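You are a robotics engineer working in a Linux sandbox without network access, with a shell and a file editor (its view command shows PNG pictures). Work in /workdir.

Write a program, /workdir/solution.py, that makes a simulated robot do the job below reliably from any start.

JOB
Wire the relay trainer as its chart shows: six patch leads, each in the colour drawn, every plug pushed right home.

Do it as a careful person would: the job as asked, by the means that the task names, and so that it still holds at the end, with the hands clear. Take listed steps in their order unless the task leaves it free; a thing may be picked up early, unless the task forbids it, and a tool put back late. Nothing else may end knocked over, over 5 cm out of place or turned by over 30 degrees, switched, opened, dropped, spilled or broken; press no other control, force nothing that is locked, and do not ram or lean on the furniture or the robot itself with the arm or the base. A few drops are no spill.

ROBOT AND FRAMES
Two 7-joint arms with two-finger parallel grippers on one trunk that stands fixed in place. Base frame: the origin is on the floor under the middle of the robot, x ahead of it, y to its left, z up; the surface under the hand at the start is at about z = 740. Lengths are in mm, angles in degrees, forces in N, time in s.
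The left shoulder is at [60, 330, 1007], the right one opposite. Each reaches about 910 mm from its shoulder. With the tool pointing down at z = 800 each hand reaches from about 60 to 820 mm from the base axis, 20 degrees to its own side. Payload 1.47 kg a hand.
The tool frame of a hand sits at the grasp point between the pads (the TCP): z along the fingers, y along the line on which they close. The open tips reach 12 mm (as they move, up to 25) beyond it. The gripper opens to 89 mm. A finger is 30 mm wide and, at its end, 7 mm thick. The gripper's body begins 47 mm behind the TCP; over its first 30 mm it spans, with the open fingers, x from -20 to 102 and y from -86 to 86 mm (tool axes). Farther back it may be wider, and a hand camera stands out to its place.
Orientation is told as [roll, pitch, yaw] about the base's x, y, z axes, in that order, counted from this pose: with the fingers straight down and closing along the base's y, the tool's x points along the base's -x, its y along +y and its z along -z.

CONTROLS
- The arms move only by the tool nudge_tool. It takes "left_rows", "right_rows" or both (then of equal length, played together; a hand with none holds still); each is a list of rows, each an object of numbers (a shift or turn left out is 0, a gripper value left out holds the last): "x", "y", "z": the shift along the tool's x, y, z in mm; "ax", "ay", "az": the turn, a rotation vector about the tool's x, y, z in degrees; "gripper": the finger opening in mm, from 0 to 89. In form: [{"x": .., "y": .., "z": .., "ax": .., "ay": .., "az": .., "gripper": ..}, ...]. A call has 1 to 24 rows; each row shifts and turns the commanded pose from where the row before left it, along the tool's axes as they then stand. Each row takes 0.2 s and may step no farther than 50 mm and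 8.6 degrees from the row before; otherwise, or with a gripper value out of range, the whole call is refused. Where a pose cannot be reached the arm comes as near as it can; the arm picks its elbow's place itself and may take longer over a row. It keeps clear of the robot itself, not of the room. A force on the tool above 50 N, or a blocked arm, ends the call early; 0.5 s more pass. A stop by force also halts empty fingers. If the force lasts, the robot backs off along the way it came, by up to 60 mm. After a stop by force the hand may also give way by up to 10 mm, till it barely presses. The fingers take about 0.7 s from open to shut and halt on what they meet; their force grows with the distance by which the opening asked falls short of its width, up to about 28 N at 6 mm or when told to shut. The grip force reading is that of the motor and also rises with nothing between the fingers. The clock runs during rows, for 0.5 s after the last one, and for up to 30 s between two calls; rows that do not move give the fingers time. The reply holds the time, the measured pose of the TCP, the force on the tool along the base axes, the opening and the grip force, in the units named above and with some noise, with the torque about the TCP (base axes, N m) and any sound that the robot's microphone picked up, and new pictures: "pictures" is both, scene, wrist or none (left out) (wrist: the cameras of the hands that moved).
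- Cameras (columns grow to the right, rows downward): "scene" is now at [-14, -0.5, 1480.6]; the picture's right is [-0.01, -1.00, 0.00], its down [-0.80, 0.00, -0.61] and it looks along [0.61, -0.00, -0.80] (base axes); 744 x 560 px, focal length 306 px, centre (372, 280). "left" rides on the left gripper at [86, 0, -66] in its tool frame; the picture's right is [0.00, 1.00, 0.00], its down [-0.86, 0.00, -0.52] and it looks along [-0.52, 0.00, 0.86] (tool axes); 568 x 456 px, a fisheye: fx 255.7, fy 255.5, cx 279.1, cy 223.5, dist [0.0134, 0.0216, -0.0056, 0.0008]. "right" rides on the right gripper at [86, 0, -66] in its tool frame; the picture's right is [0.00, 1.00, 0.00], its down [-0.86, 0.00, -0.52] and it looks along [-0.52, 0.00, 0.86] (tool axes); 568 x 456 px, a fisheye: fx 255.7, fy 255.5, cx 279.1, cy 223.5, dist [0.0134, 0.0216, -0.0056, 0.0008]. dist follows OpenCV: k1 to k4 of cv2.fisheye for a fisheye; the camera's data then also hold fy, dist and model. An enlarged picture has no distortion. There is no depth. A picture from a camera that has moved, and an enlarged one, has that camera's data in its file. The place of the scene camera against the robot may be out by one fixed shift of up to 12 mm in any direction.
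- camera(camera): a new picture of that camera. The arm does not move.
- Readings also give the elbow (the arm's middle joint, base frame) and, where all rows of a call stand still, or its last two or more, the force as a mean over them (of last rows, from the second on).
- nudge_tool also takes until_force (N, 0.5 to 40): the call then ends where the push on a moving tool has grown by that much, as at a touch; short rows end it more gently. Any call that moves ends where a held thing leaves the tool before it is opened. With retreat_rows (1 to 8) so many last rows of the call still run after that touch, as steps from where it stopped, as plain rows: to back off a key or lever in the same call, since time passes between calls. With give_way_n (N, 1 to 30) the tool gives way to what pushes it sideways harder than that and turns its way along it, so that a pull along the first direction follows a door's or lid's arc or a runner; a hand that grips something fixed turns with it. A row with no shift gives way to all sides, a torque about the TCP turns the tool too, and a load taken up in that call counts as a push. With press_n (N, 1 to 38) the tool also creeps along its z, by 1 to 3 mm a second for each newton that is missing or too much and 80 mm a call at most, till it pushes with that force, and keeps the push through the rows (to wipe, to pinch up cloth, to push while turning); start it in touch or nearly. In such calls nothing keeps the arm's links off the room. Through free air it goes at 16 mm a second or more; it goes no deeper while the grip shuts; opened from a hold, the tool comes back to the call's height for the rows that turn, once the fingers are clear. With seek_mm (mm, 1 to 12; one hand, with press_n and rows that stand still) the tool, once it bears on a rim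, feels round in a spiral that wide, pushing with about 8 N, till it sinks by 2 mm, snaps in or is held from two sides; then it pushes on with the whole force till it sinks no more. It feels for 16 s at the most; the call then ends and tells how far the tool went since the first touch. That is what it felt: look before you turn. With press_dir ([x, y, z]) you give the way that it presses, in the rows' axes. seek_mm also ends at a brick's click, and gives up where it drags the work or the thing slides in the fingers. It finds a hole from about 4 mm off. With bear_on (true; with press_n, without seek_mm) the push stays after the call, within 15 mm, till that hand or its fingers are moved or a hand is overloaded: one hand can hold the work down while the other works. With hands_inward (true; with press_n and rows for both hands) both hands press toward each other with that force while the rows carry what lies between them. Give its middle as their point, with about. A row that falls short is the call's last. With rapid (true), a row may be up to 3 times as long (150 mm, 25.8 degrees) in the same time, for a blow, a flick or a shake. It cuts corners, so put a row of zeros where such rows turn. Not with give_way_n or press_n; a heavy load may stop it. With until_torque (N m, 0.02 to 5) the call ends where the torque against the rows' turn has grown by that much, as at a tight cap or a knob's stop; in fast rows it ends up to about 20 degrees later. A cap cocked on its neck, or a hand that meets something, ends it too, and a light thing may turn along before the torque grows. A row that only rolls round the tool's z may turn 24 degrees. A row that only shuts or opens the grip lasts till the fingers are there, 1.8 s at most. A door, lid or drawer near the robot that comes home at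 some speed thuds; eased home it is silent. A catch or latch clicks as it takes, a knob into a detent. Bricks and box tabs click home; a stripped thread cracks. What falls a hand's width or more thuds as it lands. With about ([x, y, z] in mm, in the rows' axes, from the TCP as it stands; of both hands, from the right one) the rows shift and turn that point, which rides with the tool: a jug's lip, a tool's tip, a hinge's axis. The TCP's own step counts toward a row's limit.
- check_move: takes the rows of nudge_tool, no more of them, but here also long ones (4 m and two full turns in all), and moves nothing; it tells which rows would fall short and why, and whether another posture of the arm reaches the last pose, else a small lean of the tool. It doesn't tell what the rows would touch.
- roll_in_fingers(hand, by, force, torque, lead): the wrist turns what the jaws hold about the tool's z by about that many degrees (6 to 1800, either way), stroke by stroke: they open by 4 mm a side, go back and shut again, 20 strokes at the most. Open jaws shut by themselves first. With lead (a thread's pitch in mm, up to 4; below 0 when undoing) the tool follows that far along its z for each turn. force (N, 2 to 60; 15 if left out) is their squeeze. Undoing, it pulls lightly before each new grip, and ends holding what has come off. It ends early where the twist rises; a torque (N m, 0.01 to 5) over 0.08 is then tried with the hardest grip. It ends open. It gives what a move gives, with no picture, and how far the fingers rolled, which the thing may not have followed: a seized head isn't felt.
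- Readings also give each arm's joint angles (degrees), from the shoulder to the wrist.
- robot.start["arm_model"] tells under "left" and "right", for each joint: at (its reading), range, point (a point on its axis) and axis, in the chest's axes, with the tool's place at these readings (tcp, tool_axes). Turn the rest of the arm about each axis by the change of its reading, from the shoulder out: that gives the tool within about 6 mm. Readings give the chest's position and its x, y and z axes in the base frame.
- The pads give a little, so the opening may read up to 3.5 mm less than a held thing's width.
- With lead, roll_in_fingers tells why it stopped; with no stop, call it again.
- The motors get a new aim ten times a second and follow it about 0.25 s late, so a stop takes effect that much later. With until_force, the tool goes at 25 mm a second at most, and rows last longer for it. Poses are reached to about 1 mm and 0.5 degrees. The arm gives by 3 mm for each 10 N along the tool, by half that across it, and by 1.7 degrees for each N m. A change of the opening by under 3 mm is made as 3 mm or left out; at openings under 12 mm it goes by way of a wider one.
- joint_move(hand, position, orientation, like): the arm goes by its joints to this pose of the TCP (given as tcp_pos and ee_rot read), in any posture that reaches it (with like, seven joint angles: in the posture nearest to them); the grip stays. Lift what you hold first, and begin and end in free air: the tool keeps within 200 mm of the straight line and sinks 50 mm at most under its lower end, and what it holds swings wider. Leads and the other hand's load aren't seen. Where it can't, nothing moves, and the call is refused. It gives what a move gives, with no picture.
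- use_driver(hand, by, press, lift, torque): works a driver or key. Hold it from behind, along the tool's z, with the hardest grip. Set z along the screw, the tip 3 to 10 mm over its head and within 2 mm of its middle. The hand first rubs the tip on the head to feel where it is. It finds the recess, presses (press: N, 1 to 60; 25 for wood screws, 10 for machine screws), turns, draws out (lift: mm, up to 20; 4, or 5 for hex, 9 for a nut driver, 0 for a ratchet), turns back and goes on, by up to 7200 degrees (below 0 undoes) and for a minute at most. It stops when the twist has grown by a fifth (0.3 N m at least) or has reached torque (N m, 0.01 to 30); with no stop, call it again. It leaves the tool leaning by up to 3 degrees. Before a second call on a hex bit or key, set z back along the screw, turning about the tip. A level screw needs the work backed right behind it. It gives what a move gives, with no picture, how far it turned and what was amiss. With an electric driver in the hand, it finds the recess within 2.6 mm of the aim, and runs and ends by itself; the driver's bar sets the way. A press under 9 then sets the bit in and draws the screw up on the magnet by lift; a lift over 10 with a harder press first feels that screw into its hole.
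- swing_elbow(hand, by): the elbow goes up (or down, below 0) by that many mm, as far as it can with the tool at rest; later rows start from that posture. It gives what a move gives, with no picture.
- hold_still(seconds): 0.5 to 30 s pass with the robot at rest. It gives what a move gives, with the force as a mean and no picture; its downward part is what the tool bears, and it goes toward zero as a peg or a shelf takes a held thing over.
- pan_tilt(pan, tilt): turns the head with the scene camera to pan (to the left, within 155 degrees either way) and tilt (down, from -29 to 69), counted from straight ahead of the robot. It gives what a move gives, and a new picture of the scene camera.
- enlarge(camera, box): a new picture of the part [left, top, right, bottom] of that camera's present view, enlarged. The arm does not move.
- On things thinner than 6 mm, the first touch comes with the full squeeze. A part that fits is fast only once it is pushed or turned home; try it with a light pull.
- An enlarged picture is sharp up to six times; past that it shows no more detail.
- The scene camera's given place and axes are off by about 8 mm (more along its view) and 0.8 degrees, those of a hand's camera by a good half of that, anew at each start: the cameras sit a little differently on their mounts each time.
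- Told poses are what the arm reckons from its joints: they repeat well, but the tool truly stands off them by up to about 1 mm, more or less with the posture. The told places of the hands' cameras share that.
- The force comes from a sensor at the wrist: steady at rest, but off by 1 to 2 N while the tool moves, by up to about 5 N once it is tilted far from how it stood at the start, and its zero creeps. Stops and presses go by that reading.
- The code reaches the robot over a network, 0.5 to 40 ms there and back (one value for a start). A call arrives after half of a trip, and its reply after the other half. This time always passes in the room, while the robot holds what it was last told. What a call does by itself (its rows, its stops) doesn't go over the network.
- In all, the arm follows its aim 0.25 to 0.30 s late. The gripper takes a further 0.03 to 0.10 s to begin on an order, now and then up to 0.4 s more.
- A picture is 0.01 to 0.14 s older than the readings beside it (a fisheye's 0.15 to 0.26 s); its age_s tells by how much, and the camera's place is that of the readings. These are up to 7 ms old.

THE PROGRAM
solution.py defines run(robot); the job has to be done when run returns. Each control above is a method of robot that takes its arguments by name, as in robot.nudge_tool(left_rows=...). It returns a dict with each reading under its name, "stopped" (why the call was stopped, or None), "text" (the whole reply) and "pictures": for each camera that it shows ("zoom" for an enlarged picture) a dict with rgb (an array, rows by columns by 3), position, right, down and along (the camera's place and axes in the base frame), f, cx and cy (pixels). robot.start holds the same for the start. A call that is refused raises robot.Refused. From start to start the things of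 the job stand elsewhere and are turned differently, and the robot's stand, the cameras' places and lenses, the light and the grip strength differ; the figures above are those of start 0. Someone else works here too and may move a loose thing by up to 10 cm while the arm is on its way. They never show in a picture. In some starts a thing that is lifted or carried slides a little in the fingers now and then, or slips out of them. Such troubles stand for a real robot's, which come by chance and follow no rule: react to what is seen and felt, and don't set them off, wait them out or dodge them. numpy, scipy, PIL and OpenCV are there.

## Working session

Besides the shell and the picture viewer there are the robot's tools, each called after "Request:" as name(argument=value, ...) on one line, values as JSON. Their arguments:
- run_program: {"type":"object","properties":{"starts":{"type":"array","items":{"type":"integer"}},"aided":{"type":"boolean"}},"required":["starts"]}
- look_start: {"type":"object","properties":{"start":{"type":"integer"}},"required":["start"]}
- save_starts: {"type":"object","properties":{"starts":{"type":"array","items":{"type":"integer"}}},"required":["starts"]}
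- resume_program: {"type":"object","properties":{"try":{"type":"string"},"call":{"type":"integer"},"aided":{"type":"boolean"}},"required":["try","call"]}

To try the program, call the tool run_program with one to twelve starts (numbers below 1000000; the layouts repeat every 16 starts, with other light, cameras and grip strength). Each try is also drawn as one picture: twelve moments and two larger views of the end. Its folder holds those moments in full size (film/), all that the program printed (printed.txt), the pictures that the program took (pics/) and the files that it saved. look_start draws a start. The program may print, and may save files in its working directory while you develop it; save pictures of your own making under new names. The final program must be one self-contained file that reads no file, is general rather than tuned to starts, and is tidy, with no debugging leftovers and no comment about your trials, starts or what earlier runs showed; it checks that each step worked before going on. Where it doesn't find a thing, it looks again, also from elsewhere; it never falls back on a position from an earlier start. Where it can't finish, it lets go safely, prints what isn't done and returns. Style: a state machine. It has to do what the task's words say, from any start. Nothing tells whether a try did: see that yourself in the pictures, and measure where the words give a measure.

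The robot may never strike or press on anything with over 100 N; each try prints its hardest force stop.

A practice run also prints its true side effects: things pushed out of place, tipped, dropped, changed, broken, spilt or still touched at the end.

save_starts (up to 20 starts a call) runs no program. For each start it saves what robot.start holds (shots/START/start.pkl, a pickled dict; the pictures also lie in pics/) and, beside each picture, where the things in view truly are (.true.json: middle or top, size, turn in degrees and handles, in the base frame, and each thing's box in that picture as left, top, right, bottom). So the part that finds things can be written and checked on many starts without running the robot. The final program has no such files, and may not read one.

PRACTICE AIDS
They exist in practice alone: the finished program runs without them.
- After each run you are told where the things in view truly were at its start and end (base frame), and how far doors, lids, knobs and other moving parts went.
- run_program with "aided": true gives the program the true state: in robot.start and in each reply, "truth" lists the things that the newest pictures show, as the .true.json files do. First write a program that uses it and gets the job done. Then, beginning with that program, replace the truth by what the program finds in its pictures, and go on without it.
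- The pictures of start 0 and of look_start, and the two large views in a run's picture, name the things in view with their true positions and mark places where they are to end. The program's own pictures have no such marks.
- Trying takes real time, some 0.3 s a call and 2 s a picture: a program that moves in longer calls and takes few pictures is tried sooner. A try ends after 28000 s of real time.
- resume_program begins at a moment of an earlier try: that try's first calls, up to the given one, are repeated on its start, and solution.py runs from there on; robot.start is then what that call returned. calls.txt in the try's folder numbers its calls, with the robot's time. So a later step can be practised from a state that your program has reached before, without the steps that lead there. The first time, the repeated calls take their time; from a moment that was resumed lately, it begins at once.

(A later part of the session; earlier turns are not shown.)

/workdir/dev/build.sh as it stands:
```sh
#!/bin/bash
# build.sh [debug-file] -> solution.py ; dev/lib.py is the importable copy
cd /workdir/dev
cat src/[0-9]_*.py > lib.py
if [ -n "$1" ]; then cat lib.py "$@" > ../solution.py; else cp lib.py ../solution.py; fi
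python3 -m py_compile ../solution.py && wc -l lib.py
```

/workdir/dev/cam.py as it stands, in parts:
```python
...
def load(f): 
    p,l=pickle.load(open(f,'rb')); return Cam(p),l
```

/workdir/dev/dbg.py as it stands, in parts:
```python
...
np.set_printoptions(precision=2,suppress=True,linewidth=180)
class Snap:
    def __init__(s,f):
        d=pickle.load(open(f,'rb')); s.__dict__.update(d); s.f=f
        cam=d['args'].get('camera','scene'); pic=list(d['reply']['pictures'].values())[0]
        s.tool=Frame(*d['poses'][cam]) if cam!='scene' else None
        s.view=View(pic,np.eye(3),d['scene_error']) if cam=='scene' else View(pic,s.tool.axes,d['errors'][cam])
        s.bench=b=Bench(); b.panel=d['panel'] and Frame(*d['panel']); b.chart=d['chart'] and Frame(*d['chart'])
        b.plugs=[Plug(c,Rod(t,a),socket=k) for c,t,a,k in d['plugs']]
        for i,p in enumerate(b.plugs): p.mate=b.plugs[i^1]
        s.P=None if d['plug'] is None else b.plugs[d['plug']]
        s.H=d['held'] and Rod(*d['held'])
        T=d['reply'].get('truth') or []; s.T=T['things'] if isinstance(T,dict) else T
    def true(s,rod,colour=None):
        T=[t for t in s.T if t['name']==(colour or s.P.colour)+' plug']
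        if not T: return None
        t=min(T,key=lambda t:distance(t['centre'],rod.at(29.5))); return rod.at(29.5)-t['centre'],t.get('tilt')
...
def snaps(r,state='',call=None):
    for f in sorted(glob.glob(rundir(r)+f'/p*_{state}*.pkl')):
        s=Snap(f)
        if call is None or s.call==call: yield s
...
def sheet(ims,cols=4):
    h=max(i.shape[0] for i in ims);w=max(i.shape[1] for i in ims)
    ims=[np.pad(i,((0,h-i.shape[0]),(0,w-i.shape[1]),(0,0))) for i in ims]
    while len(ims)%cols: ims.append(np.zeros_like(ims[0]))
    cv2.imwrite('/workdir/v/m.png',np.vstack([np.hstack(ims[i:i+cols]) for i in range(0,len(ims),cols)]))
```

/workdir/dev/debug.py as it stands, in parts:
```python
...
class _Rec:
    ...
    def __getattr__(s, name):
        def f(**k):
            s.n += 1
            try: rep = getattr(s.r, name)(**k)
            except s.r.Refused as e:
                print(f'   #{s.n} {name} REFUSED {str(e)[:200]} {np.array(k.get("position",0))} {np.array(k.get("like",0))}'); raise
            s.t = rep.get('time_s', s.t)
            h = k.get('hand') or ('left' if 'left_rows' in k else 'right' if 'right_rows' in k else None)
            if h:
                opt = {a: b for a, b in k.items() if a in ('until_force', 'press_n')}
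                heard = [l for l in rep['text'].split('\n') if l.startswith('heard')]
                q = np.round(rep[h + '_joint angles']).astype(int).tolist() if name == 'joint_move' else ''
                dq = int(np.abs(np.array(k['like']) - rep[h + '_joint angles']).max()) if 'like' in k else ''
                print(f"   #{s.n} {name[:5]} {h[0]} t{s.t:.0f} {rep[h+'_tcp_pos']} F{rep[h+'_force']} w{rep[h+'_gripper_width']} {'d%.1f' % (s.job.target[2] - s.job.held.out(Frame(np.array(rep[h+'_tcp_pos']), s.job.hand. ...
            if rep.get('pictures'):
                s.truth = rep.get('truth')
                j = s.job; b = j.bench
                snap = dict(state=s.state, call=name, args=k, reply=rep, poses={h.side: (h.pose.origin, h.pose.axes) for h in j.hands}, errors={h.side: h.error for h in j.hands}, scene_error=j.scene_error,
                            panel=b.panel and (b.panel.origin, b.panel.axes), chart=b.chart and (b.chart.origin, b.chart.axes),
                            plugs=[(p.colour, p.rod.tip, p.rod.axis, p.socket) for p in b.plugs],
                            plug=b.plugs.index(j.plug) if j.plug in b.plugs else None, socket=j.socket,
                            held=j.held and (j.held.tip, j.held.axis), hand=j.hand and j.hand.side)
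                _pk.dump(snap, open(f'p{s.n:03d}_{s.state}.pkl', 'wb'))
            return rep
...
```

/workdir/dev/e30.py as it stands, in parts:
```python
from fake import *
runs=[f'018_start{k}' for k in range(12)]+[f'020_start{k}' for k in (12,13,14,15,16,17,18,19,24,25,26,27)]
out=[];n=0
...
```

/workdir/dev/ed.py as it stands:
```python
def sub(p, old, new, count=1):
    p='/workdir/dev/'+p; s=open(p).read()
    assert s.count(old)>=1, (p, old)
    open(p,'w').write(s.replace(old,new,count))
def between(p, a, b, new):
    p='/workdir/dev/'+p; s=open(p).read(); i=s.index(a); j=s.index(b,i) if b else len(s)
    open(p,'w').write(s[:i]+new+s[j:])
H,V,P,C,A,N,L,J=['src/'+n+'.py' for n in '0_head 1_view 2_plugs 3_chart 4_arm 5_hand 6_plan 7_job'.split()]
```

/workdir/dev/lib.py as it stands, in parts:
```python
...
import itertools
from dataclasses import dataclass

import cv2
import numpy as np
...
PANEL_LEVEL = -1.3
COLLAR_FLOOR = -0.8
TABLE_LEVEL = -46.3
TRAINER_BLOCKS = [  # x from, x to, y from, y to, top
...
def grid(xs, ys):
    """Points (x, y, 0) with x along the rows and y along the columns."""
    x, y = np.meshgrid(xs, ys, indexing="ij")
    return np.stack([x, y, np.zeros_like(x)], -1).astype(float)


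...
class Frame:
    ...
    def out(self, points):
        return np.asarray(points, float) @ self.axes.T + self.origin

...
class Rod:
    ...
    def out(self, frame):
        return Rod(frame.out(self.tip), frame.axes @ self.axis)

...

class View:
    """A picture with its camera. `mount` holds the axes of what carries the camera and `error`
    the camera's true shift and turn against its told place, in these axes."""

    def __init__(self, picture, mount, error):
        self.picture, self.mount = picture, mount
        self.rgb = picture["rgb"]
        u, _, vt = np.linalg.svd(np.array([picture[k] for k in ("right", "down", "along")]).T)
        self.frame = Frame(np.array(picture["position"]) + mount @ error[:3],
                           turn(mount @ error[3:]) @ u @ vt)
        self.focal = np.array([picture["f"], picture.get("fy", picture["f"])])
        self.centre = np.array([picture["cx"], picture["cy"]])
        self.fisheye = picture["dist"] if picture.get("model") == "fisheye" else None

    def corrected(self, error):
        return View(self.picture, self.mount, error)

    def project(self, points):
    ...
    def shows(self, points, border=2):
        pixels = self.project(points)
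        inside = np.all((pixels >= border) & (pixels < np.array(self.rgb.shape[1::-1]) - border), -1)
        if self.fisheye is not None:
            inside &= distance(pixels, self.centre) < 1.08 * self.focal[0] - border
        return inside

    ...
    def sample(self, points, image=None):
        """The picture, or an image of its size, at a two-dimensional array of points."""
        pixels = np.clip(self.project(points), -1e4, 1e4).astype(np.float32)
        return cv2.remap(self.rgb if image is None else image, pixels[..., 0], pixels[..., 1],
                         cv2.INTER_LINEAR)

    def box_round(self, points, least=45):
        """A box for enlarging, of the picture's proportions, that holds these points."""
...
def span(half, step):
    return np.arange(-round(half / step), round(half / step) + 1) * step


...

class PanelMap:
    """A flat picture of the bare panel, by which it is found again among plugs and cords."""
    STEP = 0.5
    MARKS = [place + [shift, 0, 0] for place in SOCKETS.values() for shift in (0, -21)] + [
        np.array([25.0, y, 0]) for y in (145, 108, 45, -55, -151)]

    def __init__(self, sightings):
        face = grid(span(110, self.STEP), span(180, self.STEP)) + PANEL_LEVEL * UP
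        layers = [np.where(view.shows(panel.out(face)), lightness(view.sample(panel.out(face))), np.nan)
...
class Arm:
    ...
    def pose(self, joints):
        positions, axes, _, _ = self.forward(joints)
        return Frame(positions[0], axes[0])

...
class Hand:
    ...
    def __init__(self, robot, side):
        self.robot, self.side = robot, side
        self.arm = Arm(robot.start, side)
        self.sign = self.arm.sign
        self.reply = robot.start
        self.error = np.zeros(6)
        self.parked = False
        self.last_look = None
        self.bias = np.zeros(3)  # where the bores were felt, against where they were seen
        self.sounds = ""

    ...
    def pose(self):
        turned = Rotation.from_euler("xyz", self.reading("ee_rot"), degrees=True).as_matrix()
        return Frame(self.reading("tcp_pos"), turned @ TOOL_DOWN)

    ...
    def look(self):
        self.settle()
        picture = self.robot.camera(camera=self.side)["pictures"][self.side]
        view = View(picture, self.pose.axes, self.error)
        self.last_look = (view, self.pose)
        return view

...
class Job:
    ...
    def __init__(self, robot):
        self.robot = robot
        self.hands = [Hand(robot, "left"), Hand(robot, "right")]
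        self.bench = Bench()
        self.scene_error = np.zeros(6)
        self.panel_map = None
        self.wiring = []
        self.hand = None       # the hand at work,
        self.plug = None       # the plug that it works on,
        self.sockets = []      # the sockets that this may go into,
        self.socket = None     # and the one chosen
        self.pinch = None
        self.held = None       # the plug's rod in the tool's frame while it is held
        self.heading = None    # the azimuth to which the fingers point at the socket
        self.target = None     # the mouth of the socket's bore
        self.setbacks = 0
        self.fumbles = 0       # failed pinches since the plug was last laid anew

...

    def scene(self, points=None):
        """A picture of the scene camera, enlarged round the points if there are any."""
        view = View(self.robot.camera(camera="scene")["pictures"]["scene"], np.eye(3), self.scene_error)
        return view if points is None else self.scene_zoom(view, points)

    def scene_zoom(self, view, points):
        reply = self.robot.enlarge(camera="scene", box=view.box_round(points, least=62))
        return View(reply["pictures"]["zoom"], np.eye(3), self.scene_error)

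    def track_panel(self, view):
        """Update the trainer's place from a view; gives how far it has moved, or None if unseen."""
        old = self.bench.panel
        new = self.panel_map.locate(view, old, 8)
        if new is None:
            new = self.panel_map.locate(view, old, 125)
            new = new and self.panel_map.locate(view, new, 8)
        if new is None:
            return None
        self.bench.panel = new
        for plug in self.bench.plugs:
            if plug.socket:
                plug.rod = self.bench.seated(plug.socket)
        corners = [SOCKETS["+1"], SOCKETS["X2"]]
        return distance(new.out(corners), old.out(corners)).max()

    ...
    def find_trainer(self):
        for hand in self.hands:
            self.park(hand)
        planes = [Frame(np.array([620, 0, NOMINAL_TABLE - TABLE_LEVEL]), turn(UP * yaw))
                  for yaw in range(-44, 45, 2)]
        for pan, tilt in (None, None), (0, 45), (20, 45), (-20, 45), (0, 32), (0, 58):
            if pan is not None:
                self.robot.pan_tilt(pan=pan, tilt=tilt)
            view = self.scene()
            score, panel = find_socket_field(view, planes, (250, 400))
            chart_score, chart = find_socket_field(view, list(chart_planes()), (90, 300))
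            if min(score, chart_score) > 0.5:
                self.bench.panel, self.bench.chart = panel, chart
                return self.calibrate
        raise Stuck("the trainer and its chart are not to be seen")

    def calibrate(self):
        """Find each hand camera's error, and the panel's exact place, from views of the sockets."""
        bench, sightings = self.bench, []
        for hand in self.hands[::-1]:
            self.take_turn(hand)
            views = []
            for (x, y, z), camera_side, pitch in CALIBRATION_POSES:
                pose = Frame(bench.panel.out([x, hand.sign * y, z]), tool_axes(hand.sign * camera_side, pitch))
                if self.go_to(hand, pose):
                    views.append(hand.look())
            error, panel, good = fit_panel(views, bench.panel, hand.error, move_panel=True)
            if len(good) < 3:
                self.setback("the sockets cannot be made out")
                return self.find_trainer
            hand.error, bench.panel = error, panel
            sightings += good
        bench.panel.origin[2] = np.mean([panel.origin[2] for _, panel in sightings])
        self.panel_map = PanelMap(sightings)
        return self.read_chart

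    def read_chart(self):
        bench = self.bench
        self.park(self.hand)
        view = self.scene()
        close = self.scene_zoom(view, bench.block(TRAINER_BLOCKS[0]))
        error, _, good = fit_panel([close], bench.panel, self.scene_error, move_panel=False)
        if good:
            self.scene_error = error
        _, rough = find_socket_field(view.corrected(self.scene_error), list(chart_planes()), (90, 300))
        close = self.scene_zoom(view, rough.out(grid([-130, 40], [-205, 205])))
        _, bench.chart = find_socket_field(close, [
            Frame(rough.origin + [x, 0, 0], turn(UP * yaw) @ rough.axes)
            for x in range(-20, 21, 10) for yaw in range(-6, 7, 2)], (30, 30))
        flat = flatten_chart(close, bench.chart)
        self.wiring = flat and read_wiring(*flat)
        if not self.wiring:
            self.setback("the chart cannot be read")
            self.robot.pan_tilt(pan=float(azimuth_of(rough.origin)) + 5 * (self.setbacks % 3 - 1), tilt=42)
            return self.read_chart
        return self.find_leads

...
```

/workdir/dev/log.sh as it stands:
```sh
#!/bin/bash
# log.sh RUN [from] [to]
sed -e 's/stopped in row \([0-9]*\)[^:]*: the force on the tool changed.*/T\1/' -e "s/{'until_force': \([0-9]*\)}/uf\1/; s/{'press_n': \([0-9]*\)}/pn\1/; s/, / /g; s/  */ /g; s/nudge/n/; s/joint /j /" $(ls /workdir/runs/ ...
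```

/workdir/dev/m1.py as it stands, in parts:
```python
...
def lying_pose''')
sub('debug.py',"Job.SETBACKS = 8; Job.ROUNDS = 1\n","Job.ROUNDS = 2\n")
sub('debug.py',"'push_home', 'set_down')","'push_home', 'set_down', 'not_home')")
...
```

View /workdir/runs/020_start25/film.png

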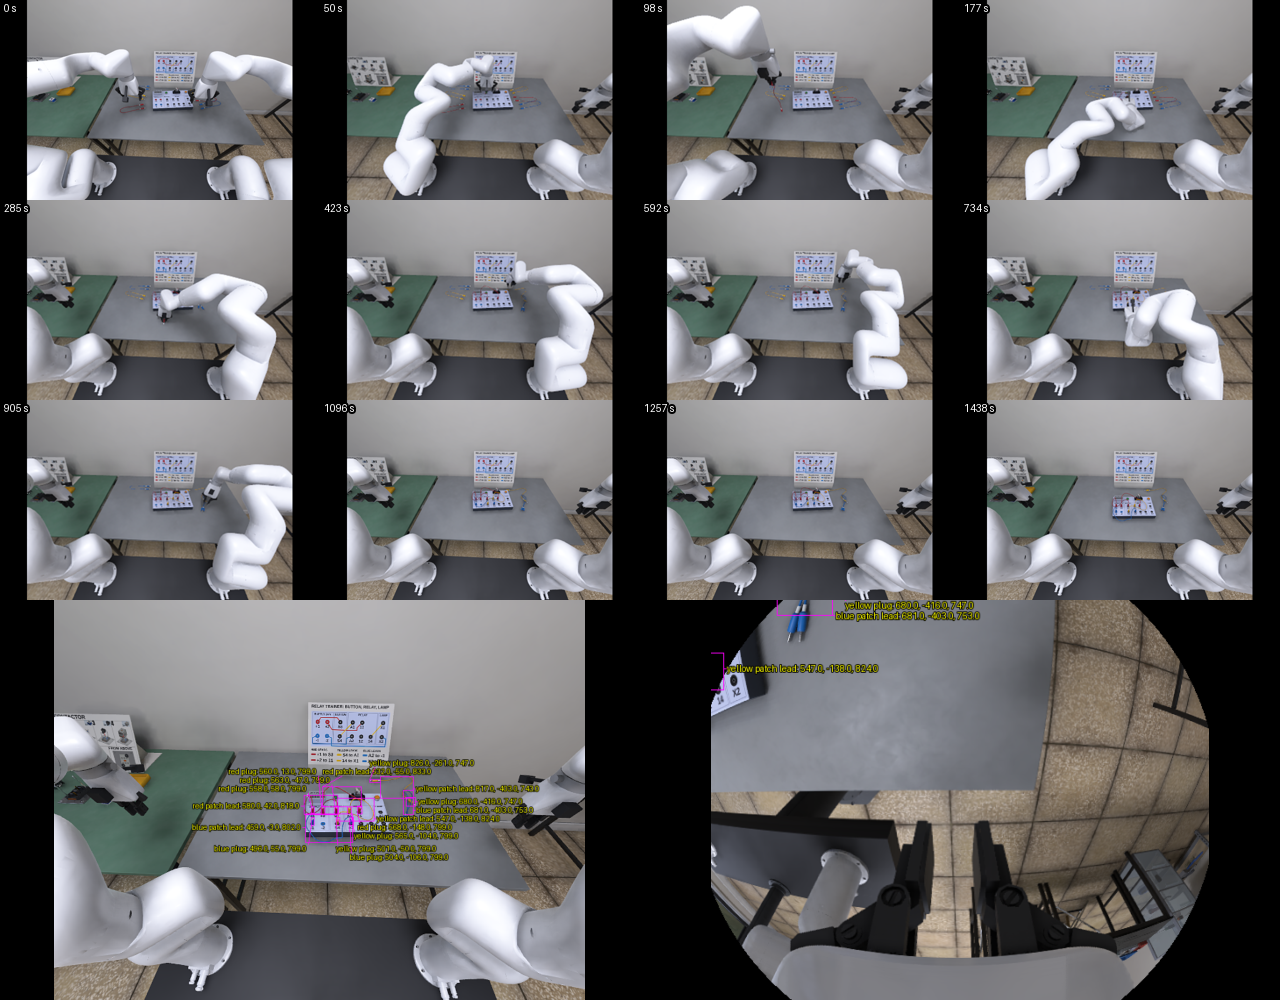

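```bash
cd /workdir/dev; cat > e31.py <<'EOF'
from fake import *
runs=[f'018_start{k}' for k in range(12)]+[f'020_start{k}' for k in (12,13,14,15,16,17,18,19,24,25,26,27)]
face=grid(span(100,4),span(170,4))
for r in runs:
    o={}
    for s in list(snaps(r,'calibrate'))+list(snaps(r,'read_chart'))[:2]:
        P=s.bench.panel.out(face); m=s.view.shows(P); c=s.view.sample(P)[m].astype(float)
        c=c[c.sum(1)>np.percentile(c.sum(1),60)]; c=np.median(c,0)
        o.setdefault(s.args['camera'],[]).append(np.r_[c[[0,2]]/c[1],c[1]])
    print(r[4:],' | '.join(f"{k[0]} {np.median(v,0).round(2)} ±{np.ptp(v,axis=0)[:2].max():.2f}" for k,v in o.items()))
EOF
python3 e31.py; ls /workdir/runs/020_start25/p2[0-3]*; cat mont.py
```

```text
start0 r [  0.99   1.14 222.5 ] ±0.03 | l [  0.98   1.15 193.  ] ±0.01 | s [  0.99   1.13 196.  ] ±0.01
start1 r [  1.11   1.05 205.5 ] ±0.01 | l [  1.06   1.03 192.  ] ±0.01 | s [  1.05   1.08 183.  ] ±0.01
start2 r [  1.05   1.06 141.25] ±0.02 | l [  0.97   1.14 169.5 ] ±0.01 | s [  1.02   1.1  175.  ] ±0.01
start3 r [  1.03   1.12 167.5 ] ±0.01 | l [  0.99   1.14 174.5 ] ±0.01 | s [  0.99   1.17 181.5 ] ±0.00
start4 r [  1.     1.18 183.  ] ±0.01 | l [  1.03   1.16 171.5 ] ±0.01 | s [  0.99   1.17 178.5 ] ±0.00
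start5 r [  1.02   1.11 173.5 ] ±0.02 | l [  1.03   1.08 168.  ] ±0.01 | s [  1.01   1.1  196.5 ] ±0.00
start6 r [  0.98   1.09 186.  ] ±0.01 | l [  1.     1.09 202.  ] ±0.00 | s [  1.     1.09 222.  ] ±0.00
start7 r [  1.01   1.12 168.5 ] ±0.01 | l [  1.01   1.11 173.5 ] ±0.01 | s [  0.99   1.12 182.5 ] ±0.00
start8 r [  1.     1.17 171.25] ±0.01 | l [  1.     1.08 177.5 ] ±0.01 | s [  1.     1.19 203.5 ] ±0.01
start9 r [  1.03   1.05 222.  ] ±0.03 | l [  1.08   1.01 220.5 ] ±0.04 | s [  1.01   1.06 237.5 ] ±0.00
start10 r [  0.94   1.17 193.5 ] ±0.01 | l [  0.94   1.13 190.5 ] ±0.01 | s [  0.95   1.11 202.5 ] ±0.00
start11 r [  0.98   1.09 171.  ] ±0.01 | l [  0.98   1.14 187.  ] ±0.01 | s [  0.96   1.13 191.5 ] ±0.00
start12 r [  1.    1.1 207. ] ±0.01 | l [  0.94   1.11 184.5 ] ±0.01 | s [  1.02   1.1  220.5 ] ±0.00
start13 r [  1.     1.13 174.  ] ±0.01 | l [  1.01   1.13 174.  ] ±0.02 | s [  1.01   1.12 175.5 ] ±0.00
start14 r [  1.09   1.09 171.  ] ±0.02 | l [  0.99   1.16 172.5 ] ±0.02 | s [  1.07   1.08 181.  ] ±0.01
start15 r [  1.03   1.14 173.75] ±0.01 | l [  1.02   1.14 181.5 ] ±0.01 | s [  1.04   1.1  203.  ] ±0.00
start16 r [  0.96   1.16 167.5 ] ±0.01 | l [  0.97   1.14 173.5 ] ±0.01 | s [  0.97   1.16 180.5 ] ±0.00
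start17 r [  1.01   1.1  187.5 ] ±0.01 | l [  0.97   1.12 172.  ] ±0.01 | s [  1.    1.1 210. ] ±0.00
start18 r [  0.99   1.13 170.  ] ±0.01 | l [  1.01   1.16 177.  ] ±0.01 | s [  1.02   1.14 183.  ] ±0.00
start19 r [  1.     1.14 187.  ] ±0.01 | l [  0.96   1.18 162.5 ] ±0.01 | s [  1.04   1.12 174.5 ] ±0.01
start24 r [  0.99   1.16 150.  ] ±0.02 | l [  1.     1.16 167.5 ] ±0.01 | s [  1.01   1.1  178.5 ] ±0.00
start25 r [  0.89   1.23 159.  ] ±0.01 | l [  0.98   1.19 175.  ] ±0.02 | s [  0.94   1.21 192.5 ] ±0.01
start26 r [  1.05   1.06 205.  ] ±0.00 | l [  1.06   1.05 220.  ] ±0.00 | s [  1.05   1.02 186.5 ] ±0.00
start27 r [  1.01   1.12 180.  ] ±0.01 | l [  0.98   1.16 182.  ] ±0.02 | s [  0.99   1.12 197.  ] ±0.00
/workdir/runs/020_start25/p204_reach_plug.pkl
/workdir/runs/020_start25/p207_pinch_plug.pkl
/workdir/runs/020_start25/p219_find_plug.pkl
/workdir/runs/020_start25/p221_search_plug.pkl
/workdir/runs/020_start25/p222_search_plug.pkl
/workdir/runs/020_start25/p223_search_plug.pkl
/workdir/runs/020_start25/p226_search_plug.pkl
/workdir/runs/020_start25/p229_search_plug.pkl
/workdir/runs/020_start25/p232_search_plug.pkl
/workdir/runs/020_start25/p235_search_plug.pkl
/workdir/runs/020_start25/p238_search_plug.pkl
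from dbg import *
# mont.py RUN cols width n n n ... (or RUN:n)
r=sys.argv[1]; cols=int(sys.argv[2]); w=int(sys.argv[3]); ims=[]
for a in sys.argv[4:]:
    if ':' in a: r,a=a.split(':')
    if '-' in a:
        lo,hi=map(int,a.split('-')); fs=[f for f in sorted(glob.glob(rundir(r)+'/p*.pkl')) if lo<=int(os.path.basename(f)[1:].split('_')[0])<=hi]
    else: fs=glob.glob(rundir(r)+f'/p{int(a):03d}_*.pkl')
    for f in fs:
        s=Snap(f); im=s.view.rgb[...,::-1]; k=w/im.shape[1]; im=cv2.resize(im,None,fx=k,fy=k,interpolation=cv2.INTER_AREA if k<1 else cv2.INTER_CUBIC)
        cv2.putText(im,os.path.basename(f)[1:-4],(3,14),0,.5,(0,255,0),1); ims.append(im)
sheet(ims,cols)
```

```bash
cd /workdir/dev; ls /workdir/runs/020_start25/ | grep -E '^p(2[4-6]|6[89]|7[0-4])' | tr '\n' ' '; python3 mont.py 020_start25 3 500 204 219 223 226 $(ls /workdir/runs/020_start25/ | grep -E '^p2[4-6].*(cord)' | head -2 | cut -c2-4)
```

```text
p241_search_plug.pkl p244_pinch_cord.pkl p247_pinch_cord.pkl p250_pinch_cord.pkl p253_pinch_cord.pkl p256_find_plug.pkl p259_pinch_cord.pkl p262_pinch_cord.pkl p265_pinch_cord.pkl p268_pinch_cord.pkl p688_find_plug.pkl p691_reach_plug.pkl p694_pinch_plug.pkl p704_aim.pkl p706_aim.pkl p728_pinch_cord.pkl p731_pinch_cord.pkl p734_pinch_cord.pkl p737_pinch_cord.pkl p740_find_plug.pkl p742_search_plug.pkl p743_search_plug.pkl p744_search_plug.pkl p747_search_plug.pkl 
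```

View /workdir/v/m.png

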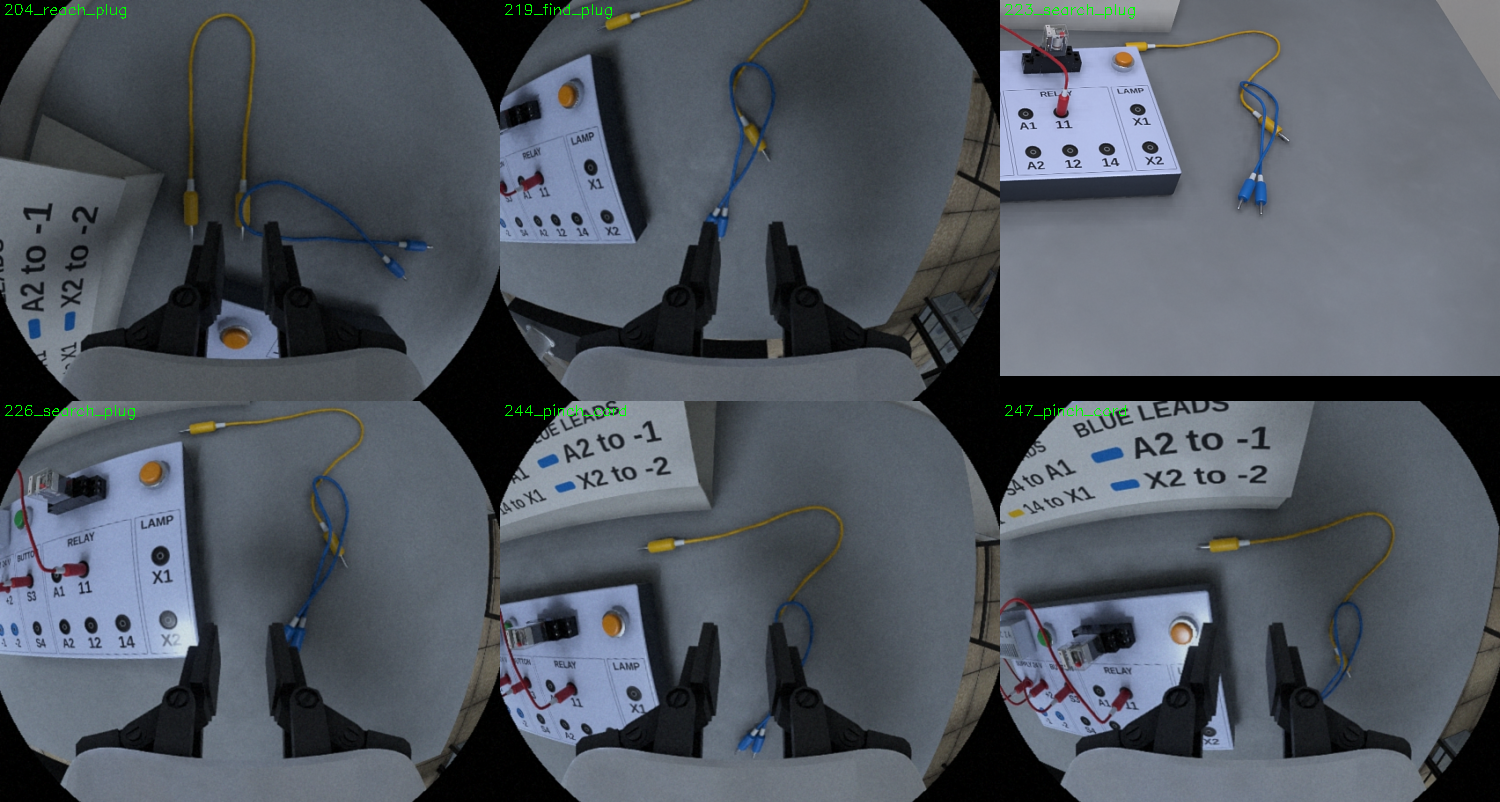

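```bash
cd /workdir/dev; ls /workdir/runs/020_start25/ | grep -E 'find_leads|^p1[1-3]' | tr '\n' ' '; python3 - <<'EOF'
from fake import *
ims=[]
for r in [f'018_start{k}' for k in range(12)]+[f'020_start{k}' for k in (12,13,14,15,16,17,18,19,24,25,26,27)]:
    s=list(snaps(r,'find_leads'))[2]; b=s.bench
    P=grid(900-np.arange(0,520,2.),-200-np.arange(0,420,2.))+[0,b.panel.origin[1]+40,b.table+3]
    im=s.view.sample(P)[...,::-1].copy(); cv2.putText(im,r[4:],(3,14),0,.45,(0,255,0),1); ims.append(im)
sheet(ims,8)
EOF
```

```text
p047_find_leads.pkl p048_find_leads.pkl p049_find_leads.pkl p130_reach_plug.pkl p133_pinch_plug.pkl 
```

View /workdir/v/m.png

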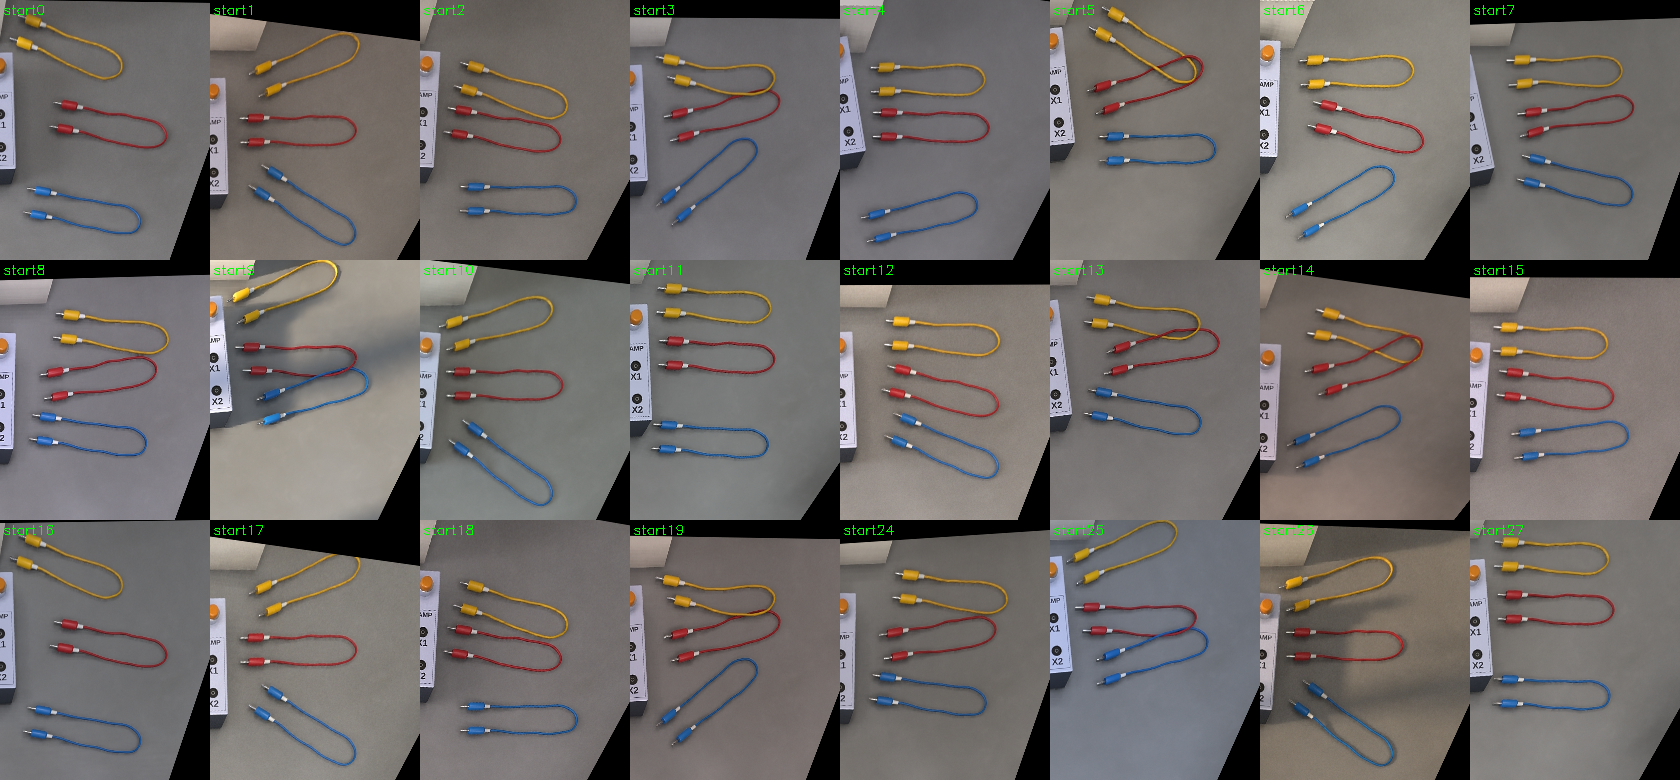

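```bash
cd /workdir/dev; python3 - <<'EOF'
from fake import *
last=None
for s in snaps('020_start25'):
    if s.bench.panel is None: continue
    T=[t['centre'] for t in s.T if t['name']=='red plug' and t['centre'][2]==799]
    key=(tuple(s.bench.panel.origin.round(-1)),tuple(T[0]) if len(T)==4 else None)
    if key[1] and key!=last: print(os.path.basename(s.f),key); last=key
EOF
ls /workdir/runs/020_start25/ | grep -E '^p10' | tr '\n' ' ' | cut -c1-900; W=130 ./log.sh 020_start25 | tail -62 | grep -v standing
```

```text
p1000_find_plug.pkl ((np.float64(570.0), np.float64(-90.0), np.float64(790.0)), (558.0, 58.0, 799.0))
p204_reach_plug.pkl ((np.float64(660.0), np.float64(-80.0), np.float64(790.0)), (636.0, 66.0, 799.0))
p669_aim.pkl ((np.float64(660.0), np.float64(-90.0), np.float64(790.0)), (636.0, 66.0, 799.0))
p706_aim.pkl ((np.float64(660.0), np.float64(-80.0), np.float64(790.0)), (636.0, 66.0, 799.0))
p985_find_plug.pkl ((np.float64(660.0), np.float64(-80.0), np.float64(790.0)), (558.0, 58.0, 799.0))
p989_reach_plug.pkl ((np.float64(570.0), np.float64(-90.0), np.float64(790.0)), (558.0, 58.0, 799.0))
p1000_find_plug.pkl p1002_search_plug.pkl p1003_search_plug.pkl p1004_search_plug.pkl p1007_find_plug.pkl p1011_find_plug.pkl p1014_reach_plug.pkl p1017_reach_plug.pkl p1020_pinch_plug.pkl p1024_find_plug.pkl p1027_reach_plug.pkl p1030_reach_plug.pkl p1033_reach_plug.pkl p1036_reach_plug.pkl p1039_reach_plug.pkl p1042_reach_plug.pkl p1045_pinch_plug.pkl p1050_inspect.pkl p1051_inspect.pkl p106_aim.pkl p108_aim.pkl 
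> pinch_plug ('blue' '-2' 'mid[ 730.8 -417.1 746. ] az-12 el-0')
 #1018 n r t1389 [720.7 -416.4 786.8] F[-0.2 -0.3 0.8] w22.1 
 measure_lying_plug mid[ 726.8 -423.8 748.1] az3 el-12 share 0.38
 #1021 n r t1393 [720.3 -415.2 852.7] F[-0.1 -0.2 0.9] w22.1 
 !! setback 1 a blue plug cannot be picked up
 truth [504.0 -106.0 799.0] 1 est-truth [ 226.8 -311.1 -53. ]
> find_plug ('blue' '-2' 'mid[ 730.8 -417.1 746. ] az-12 el-0')
 #1022 j r t1395 [686.2 -451.5 912.7] F[-0.2 -0.5 0.7] w22.1 [-13 38 -1 72 8 72 -106] 0 
 truth [504.0 -106.0 799.0] 1 est-truth [ 112.7 -280.5 -53. ]
> reach_plug ('blue' '-2' 'mid[ 616.7 -386.5 746. ] az147 el0')
 #1025 j r t1401 [625.9 -392.5 852.0] F[0.0 -0.6 0.7] w22.1 [-8 42 -2 75 9 82 20] 0 
 !! setback 2 a blue plug does not lie still
 Style(lean=20 roll=0 skew=0 flip=False) depth 6.5 over 0
 truth [504.0 -106.0 799.0] 1 est-truth [ 60.3 -163.6 -8. ]
> reach_plug ('blue' '-2' 'mid[ 564.3 -269.6 791. ] az-99 el0')
 #1028 j r t1406 [570.4 -259.7 898.4] F[-0.4 -0.8 0.3] w22.1 [12 22 3 98 -18 74 -60] 0 
 !! setback 3 a blue plug does not lie still
 Style(lean=20 roll=-6 skew=0 flip=False) depth 4.6 over 0
 truth [504.0 -106.0 799.0] 1 est-truth [ 66.1 -258. -53. ]
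> reach_plug ('blue' '-2' 'mid[ 570.1 -364. 746. ] az148 el0')
 #1031 j r t1411 [579.1 -369.2 852.1] F[-0.2 -0.4 0.7] w22.1 [-6 31 -2 92 9 76 20] 1 
 !! setback 4 a blue plug does not lie still
 Style(lean=20 roll=0 skew=0 flip=False) depth 6.5 over 0
 truth [504.0 -106.0 799.0] 1 est-truth [ 43. -166.5 -8. ]
> reach_plug ('blue' '-2' 'mid[ 547. -272.5 791. ] az-49 el-0')
 #1034 j r t1418 [540.3 -264.5 896.6] F[0.1 -0.3 0.6] w22.1 [7 3 6 129 -28 42 -97] 6 
 !! setback 5 a blue plug does not lie still
 Style(lean=20 roll=0 skew=0 flip=False) depth 6.5 over 0
 truth [504.0 -106.0 799.0] 1 est-truth [ 60.6 -153.9 -8. ]
> reach_plug ('blue' '-2' 'mid[ 564.6 -259.9 791. ] az-138 el-0')
 #1037 j r t1422 [558.2 -266.6 897.9] F[-0.2 -0.4 0.5] w22.1 [1 1 3 134 31 29 -63] 9 
 !! setback 6 a blue plug does not lie still
 Style(lean=-24 roll=0 skew=0 flip=False) depth 5.7 over 0
 truth [504.0 -106.0 799.0] 1 est-truth [ 65.3 -260. -53. ]
> reach_plug ('blue' '-2' 'mid[ 569.3 -366. 746. ] az164 el-0')
 #1040 j r t1426 [579.7 -369.2 852.6] F[-0.1 -0.5 0.7] w22.1 [-5 32 -1 90 4 78 8] 0 
 Style(lean=20 roll=0 skew=0 flip=False) depth 6.5 over 0
 truth [504.0 -106.0 799.0] 1 est-truth [ 65.3 -260. -53. ]
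> pinch_plug ('blue' '-2' 'mid[ 569.3 -366. 746. ] az164 el-0')
 #1043 n r t1429 [580.6 -369.3 786.6] F[0.1 -0.6 0.5] w22.1 
 measure_lying_plug mid[ 567.5 -374.8 746. ] az167 el-0 share 0.90
 #1046 n r t1433 [577.2 -376.9 784.5] F[-0.1 -0.4 0.6] w22.1 
 #1047 n r t1434 [578.5 -377.2 781.0] F[-0.1 -0.6 0.7] w22.1 uf3 T4
 #1048 n r t1435 [577.3 -377.6 851.4] F[-0.1 -0.4 0.4] w22.1 
 !! setback 7 a blue plug cannot be picked up
Stuck: a blue plug cannot be picked up.
> put_off 
> choose 
> inspect 
 #1049 j r t1438 [380.9 -599.8 1000.1] F[0.0 -0.3 0.4] w22.1 [-38 -11 -2 123 0 68 -40] 2 
> finish 
Not done: the yellow lead from X1 to 14.
Not done: the blue lead from -2 to X2.
END calls 1051 sim 1437.7 real 1824
```

```bash
cd /workdir/dev; W=150 ./log.sh 020_start25 | grep -nE -A22 '#97[6-7] ' | head -48; python3 mont.py 020_start25 4 400 $(ls /workdir/runs/020_start25/ | grep -E '^p9[7-9]' | cut -c2-4 | tail -6) 1027 1033
```

```text
973: #976 j r t1330 [539.6 -7.4 901.8] F[0.6 -0.8 0.3] w2.6 [42 31 3 88 -32 74 -35] 2 
974: #977 j r t1330 [507.3 -8.6 865.0] F[2.5 -2.2 0.4] w2.6 [42 29 1 95 -23 68 -28] 0 
975- #978 j r t1332 [443.8 -10.4 843.7] F[8.5 -4.0 1.6] w2.6 [39 22 3 108 -6 61 -14] 2 
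976- #979 n r t1333 [452.0 -11.3 793.1] F[23.6 -11.2 16.2] w3.3 
977- #980 n r t1334 [458.9 -13.1 794.0] F[6.7 -3.5 5.5] w2.6 uf3 T4
978- #981 n r t1337 [462.0 -13.3 797.5] F[0.1 -0.2 0.7] w26.1 
979- #982 n r t1338 [454.5 -11.1 859.4] F[-0.1 -0.1 0.5] w26.1 
980- !! setback 3 a blue plug cannot be taken well
981-> find_plug ('blue' '-2' 'mid[ 378.6 -111.1 746. ] az-120 el0')
982- #983 j r t1341 [359.8 -218.1 901.2] F[0.0 -0.6 0.6] w26.1 [14 -17 -3 145 15 62 -132] 2 
983- truth [496.0 55.0 799.0] 0 est-truth [ -8.4 -77.5 -8. ]
984-> reach_plug ('blue' '-2' 'mid[487.6 -22.5 791. ] az49 el0')
985- #986 j r t1346 [379.7 -600.3 1000.1] F[0.2 -0.4 0.7] w26.1 [-37 -11 -3 123 0 68 -40] 3 
986- #987 j l t1349 [487.2 -22.5 893.3] F[-0.1 -0.4 -0.5] w24.1 [35 20 5 104 -2 56 -50] 1 
987- !! setback 4 a blue plug does not lie still
988- Style(lean=0 roll=0 skew=40 flip=False) depth 6.5 over 0
989- truth [496.0 55.0 799.0] 0 est-truth [ 14. 133.3 -53. ]
990-> reach_plug ('blue' '-2' 'mid[510. 188.3 746. ] az55 el-0')
991- #990 j l t1353 [495.8 77.6 927.9] F[-0.2 -0.1 -0.5] w24.1 [32 8 3 114 -14 58 -65] 0 
992- #991 j l t1354 [503.8 179.7 852.1] F[-0.4 -0.4 -0.5] w24.1 [27 8 -2 130 -29 43 -78] 2 
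993- Style(lean=20 roll=0 skew=0 flip=False) depth 6.5 over 0
994- truth [496.0 55.0 799.0] 0 est-truth [ 14. 133.3 -53. ]
995-> pinch_plug ('blue' '-2' 'mid[510. 188.3 746. ] az55 el-0')
996- #994 n l t1358 [504.4 179.8 786.6] F[-0.4 -0.4 -0.6] w20.8 
```

View /workdir/v/m.png

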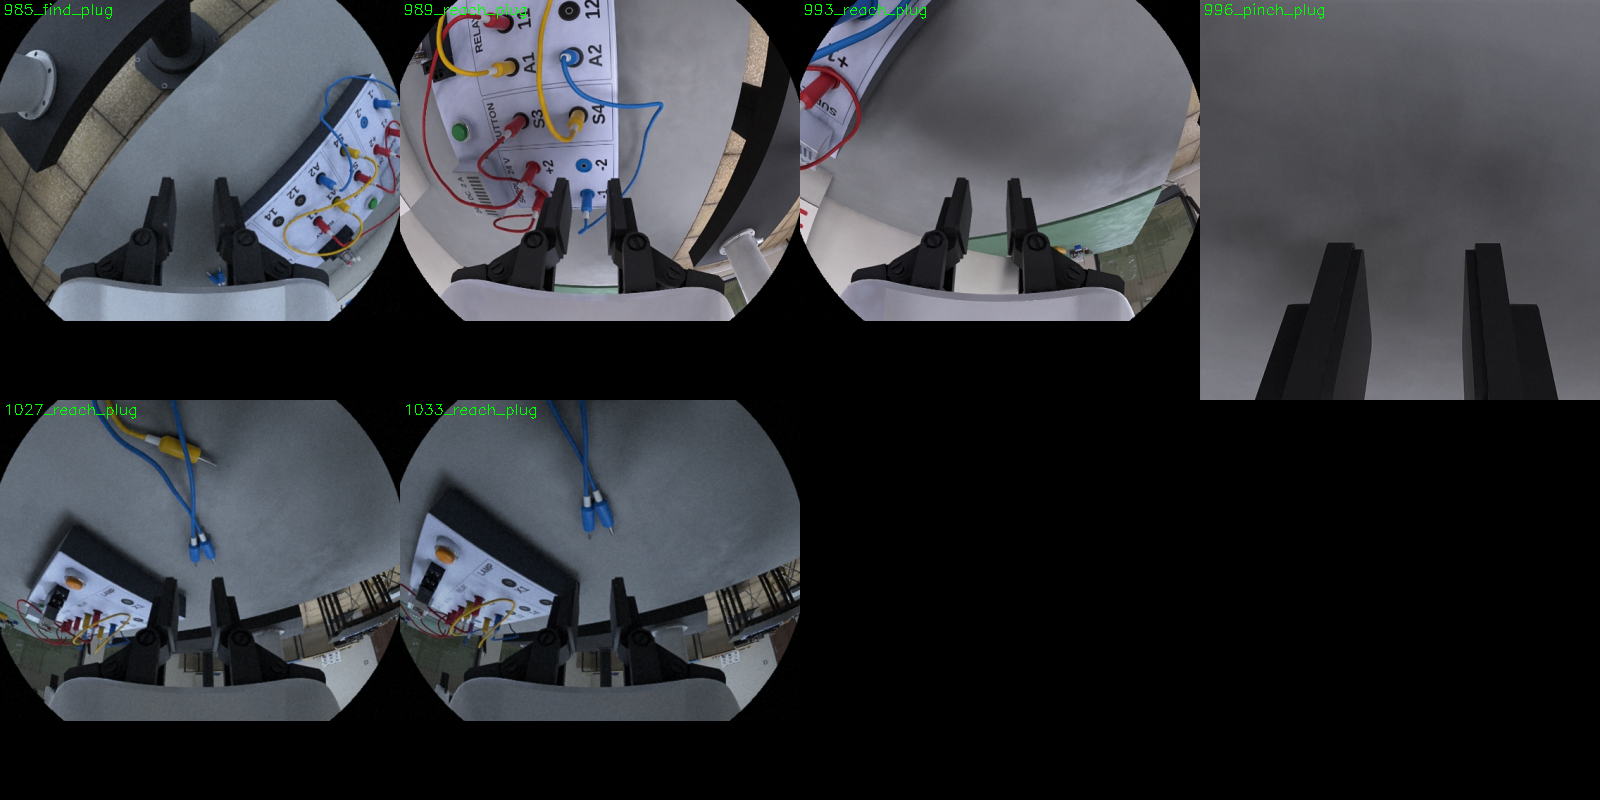

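```bash
cd /workdir/dev; cp -r src src_020; cat > m5.py <<'EOF'
from ed import *
sub(H,'from dataclasses import dataclass\n','from dataclasses import dataclass\nfrom functools import cached_property\n')
sub(H,'COLLAR_FLOOR = -0.8\n','PANEL_COLOUR = np.array([1.0, 1.0, 1.1])\nCOLLAR_FLOOR = -0.8\n')
between(V,'class View:','        u, _, vt','''class View:
    """A picture with its camera. `mount` holds the axes of what carries the camera, `error` the
    camera's true shift and turn against its told place, in these axes, and `gains` what takes out
    its colour cast."""

    def __init__(self, picture, mount, error, gains):
        self.picture, self.mount, self.gains = picture, mount, gains
''')
sub(V,'''    def corrected(self, error):
        return View(self.picture, self.mount, error)
''','''    @cached_property
    def rgb(self):
        return np.clip(self.picture["rgb"] * self.gains + 0.5, 0, 255).astype(np.uint8)

    def corrected(self, error):
        return View(self.picture, self.mount, error, self.gains)
''')
sub(V,'class PanelMap:','''def colour_gains(sightings):
    """The gains under which these views, each given with its panel, show that in its true colour."""
    face = grid(span(100, 4), span(170, 4))
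    pixels = np.concatenate([view.sample(panel.out(face), view.picture["rgb"])[view.shows(panel.out(face))]
                             for view, panel in sightings]).astype(float)
    low, high = np.percentile(pixels.sum(1), [45, 75])
    gains = PANEL_COLOUR / np.median(pixels[(pixels.sum(1) >= low) & (pixels.sum(1) <= high)], axis=0)
    return gains / gains[1]


class PanelMap:''')
sub(N,'self.error = np.zeros(6)','self.error, self.gains = np.zeros(6), np.ones(3)')
sub(N,'View(picture, self.pose.axes, self.error)','View(picture, self.pose.axes, self.error, self.gains)',2)
sub(J,'self.scene_error = np.zeros(6)','self.scene_error, self.scene_gains = np.zeros(6), np.ones(3)')
between(J,'    def scene(self','    def track_panel','''    def scene(self, points=None):
        """A picture of the scene camera, enlarged round the points if there are any."""
        picture = self.robot.camera(camera="scene")["pictures"]["scene"]
        view = View(picture, np.eye(3), self.scene_error, self.scene_gains)
        return view if points is None else self.scene_zoom(view, points)

    def scene_zoom(self, view, points):
        picture = self.robot.enlarge(camera="scene", box=view.box_round(points, least=62))["pictures"]["zoom"]
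        return View(picture, np.eye(3), self.scene_error, self.scene_gains)

''')
sub(J,'hand.error, bench.panel = error, panel','hand.error, hand.gains, bench.panel = error, colour_gains(good), panel')
sub(J,'self.scene_error = error','self.scene_error, self.scene_gains = error, colour_gains(good)')
EOF
python3 m5.py
python3 - <<'EOF'
import sys; sys.path.insert(0,'/workdir/dev')
from ed import *
sub('dbg.py',"s.view=View(pic,np.eye(3),d['scene_error']) if cam=='scene' else View(pic,s.tool.axes,d['errors'][cam])",
 "g=(d.get('gains') or GAINS.get(f.split('/')[-2],{})).get(cam,np.ones(3))\n        s.view=View(pic,np.eye(3),d['scene_error'],g) if cam=='scene' else View(pic,s.tool.axes,d['errors'][cam],g)")
sub('dbg.py',"class Snap:","GAINS=pickle.load(open('/workdir/dev/gains.pkl','rb')) if os.path.exists('/workdir/dev/gains.pkl') else {}\nRUNS=[f'018_start{k}' for k in range(12)]+[f'020_start{k}' for k in (12,13,14,15,16,17,18,19,24,25,26,27)]\nclass Snap:")
sub('debug.py',"scene_error=j.scene_error,","scene_error=j.scene_error, gains={'scene': j.scene_gains, **{h.side: h.gains for h in j.hands}},")
EOF
./build.sh debug.py; cat > e32.py <<'EOF'
from fake import *
G={}
for r in RUNS:
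    o={}
    for s in list(snaps(r,'calibrate'))+list(snaps(r,'read_chart'))[1:2]: o.setdefault(s.args['camera'],[]).append((s.view,s.bench.panel))
    G[r]={k:colour_gains(v) for k,v in o.items()}
print(G['020_start25'],G['018_start9'])
pickle.dump(G,open('gains.pkl','wb'))
EOF
python3 e32.py
```

```text
1978 lib.py
{'right': array([1.12, 1.  , 0.89]), 'left': array([1.02, 1.  , 0.92]), 'scene': array([1.07, 1.  , 0.91])} {'right': array([0.98, 1.  , 1.01]), 'left': array([0.93, 1.  , 1.07]), 'scene': array([0.99, 1.  , 1.01])}
```

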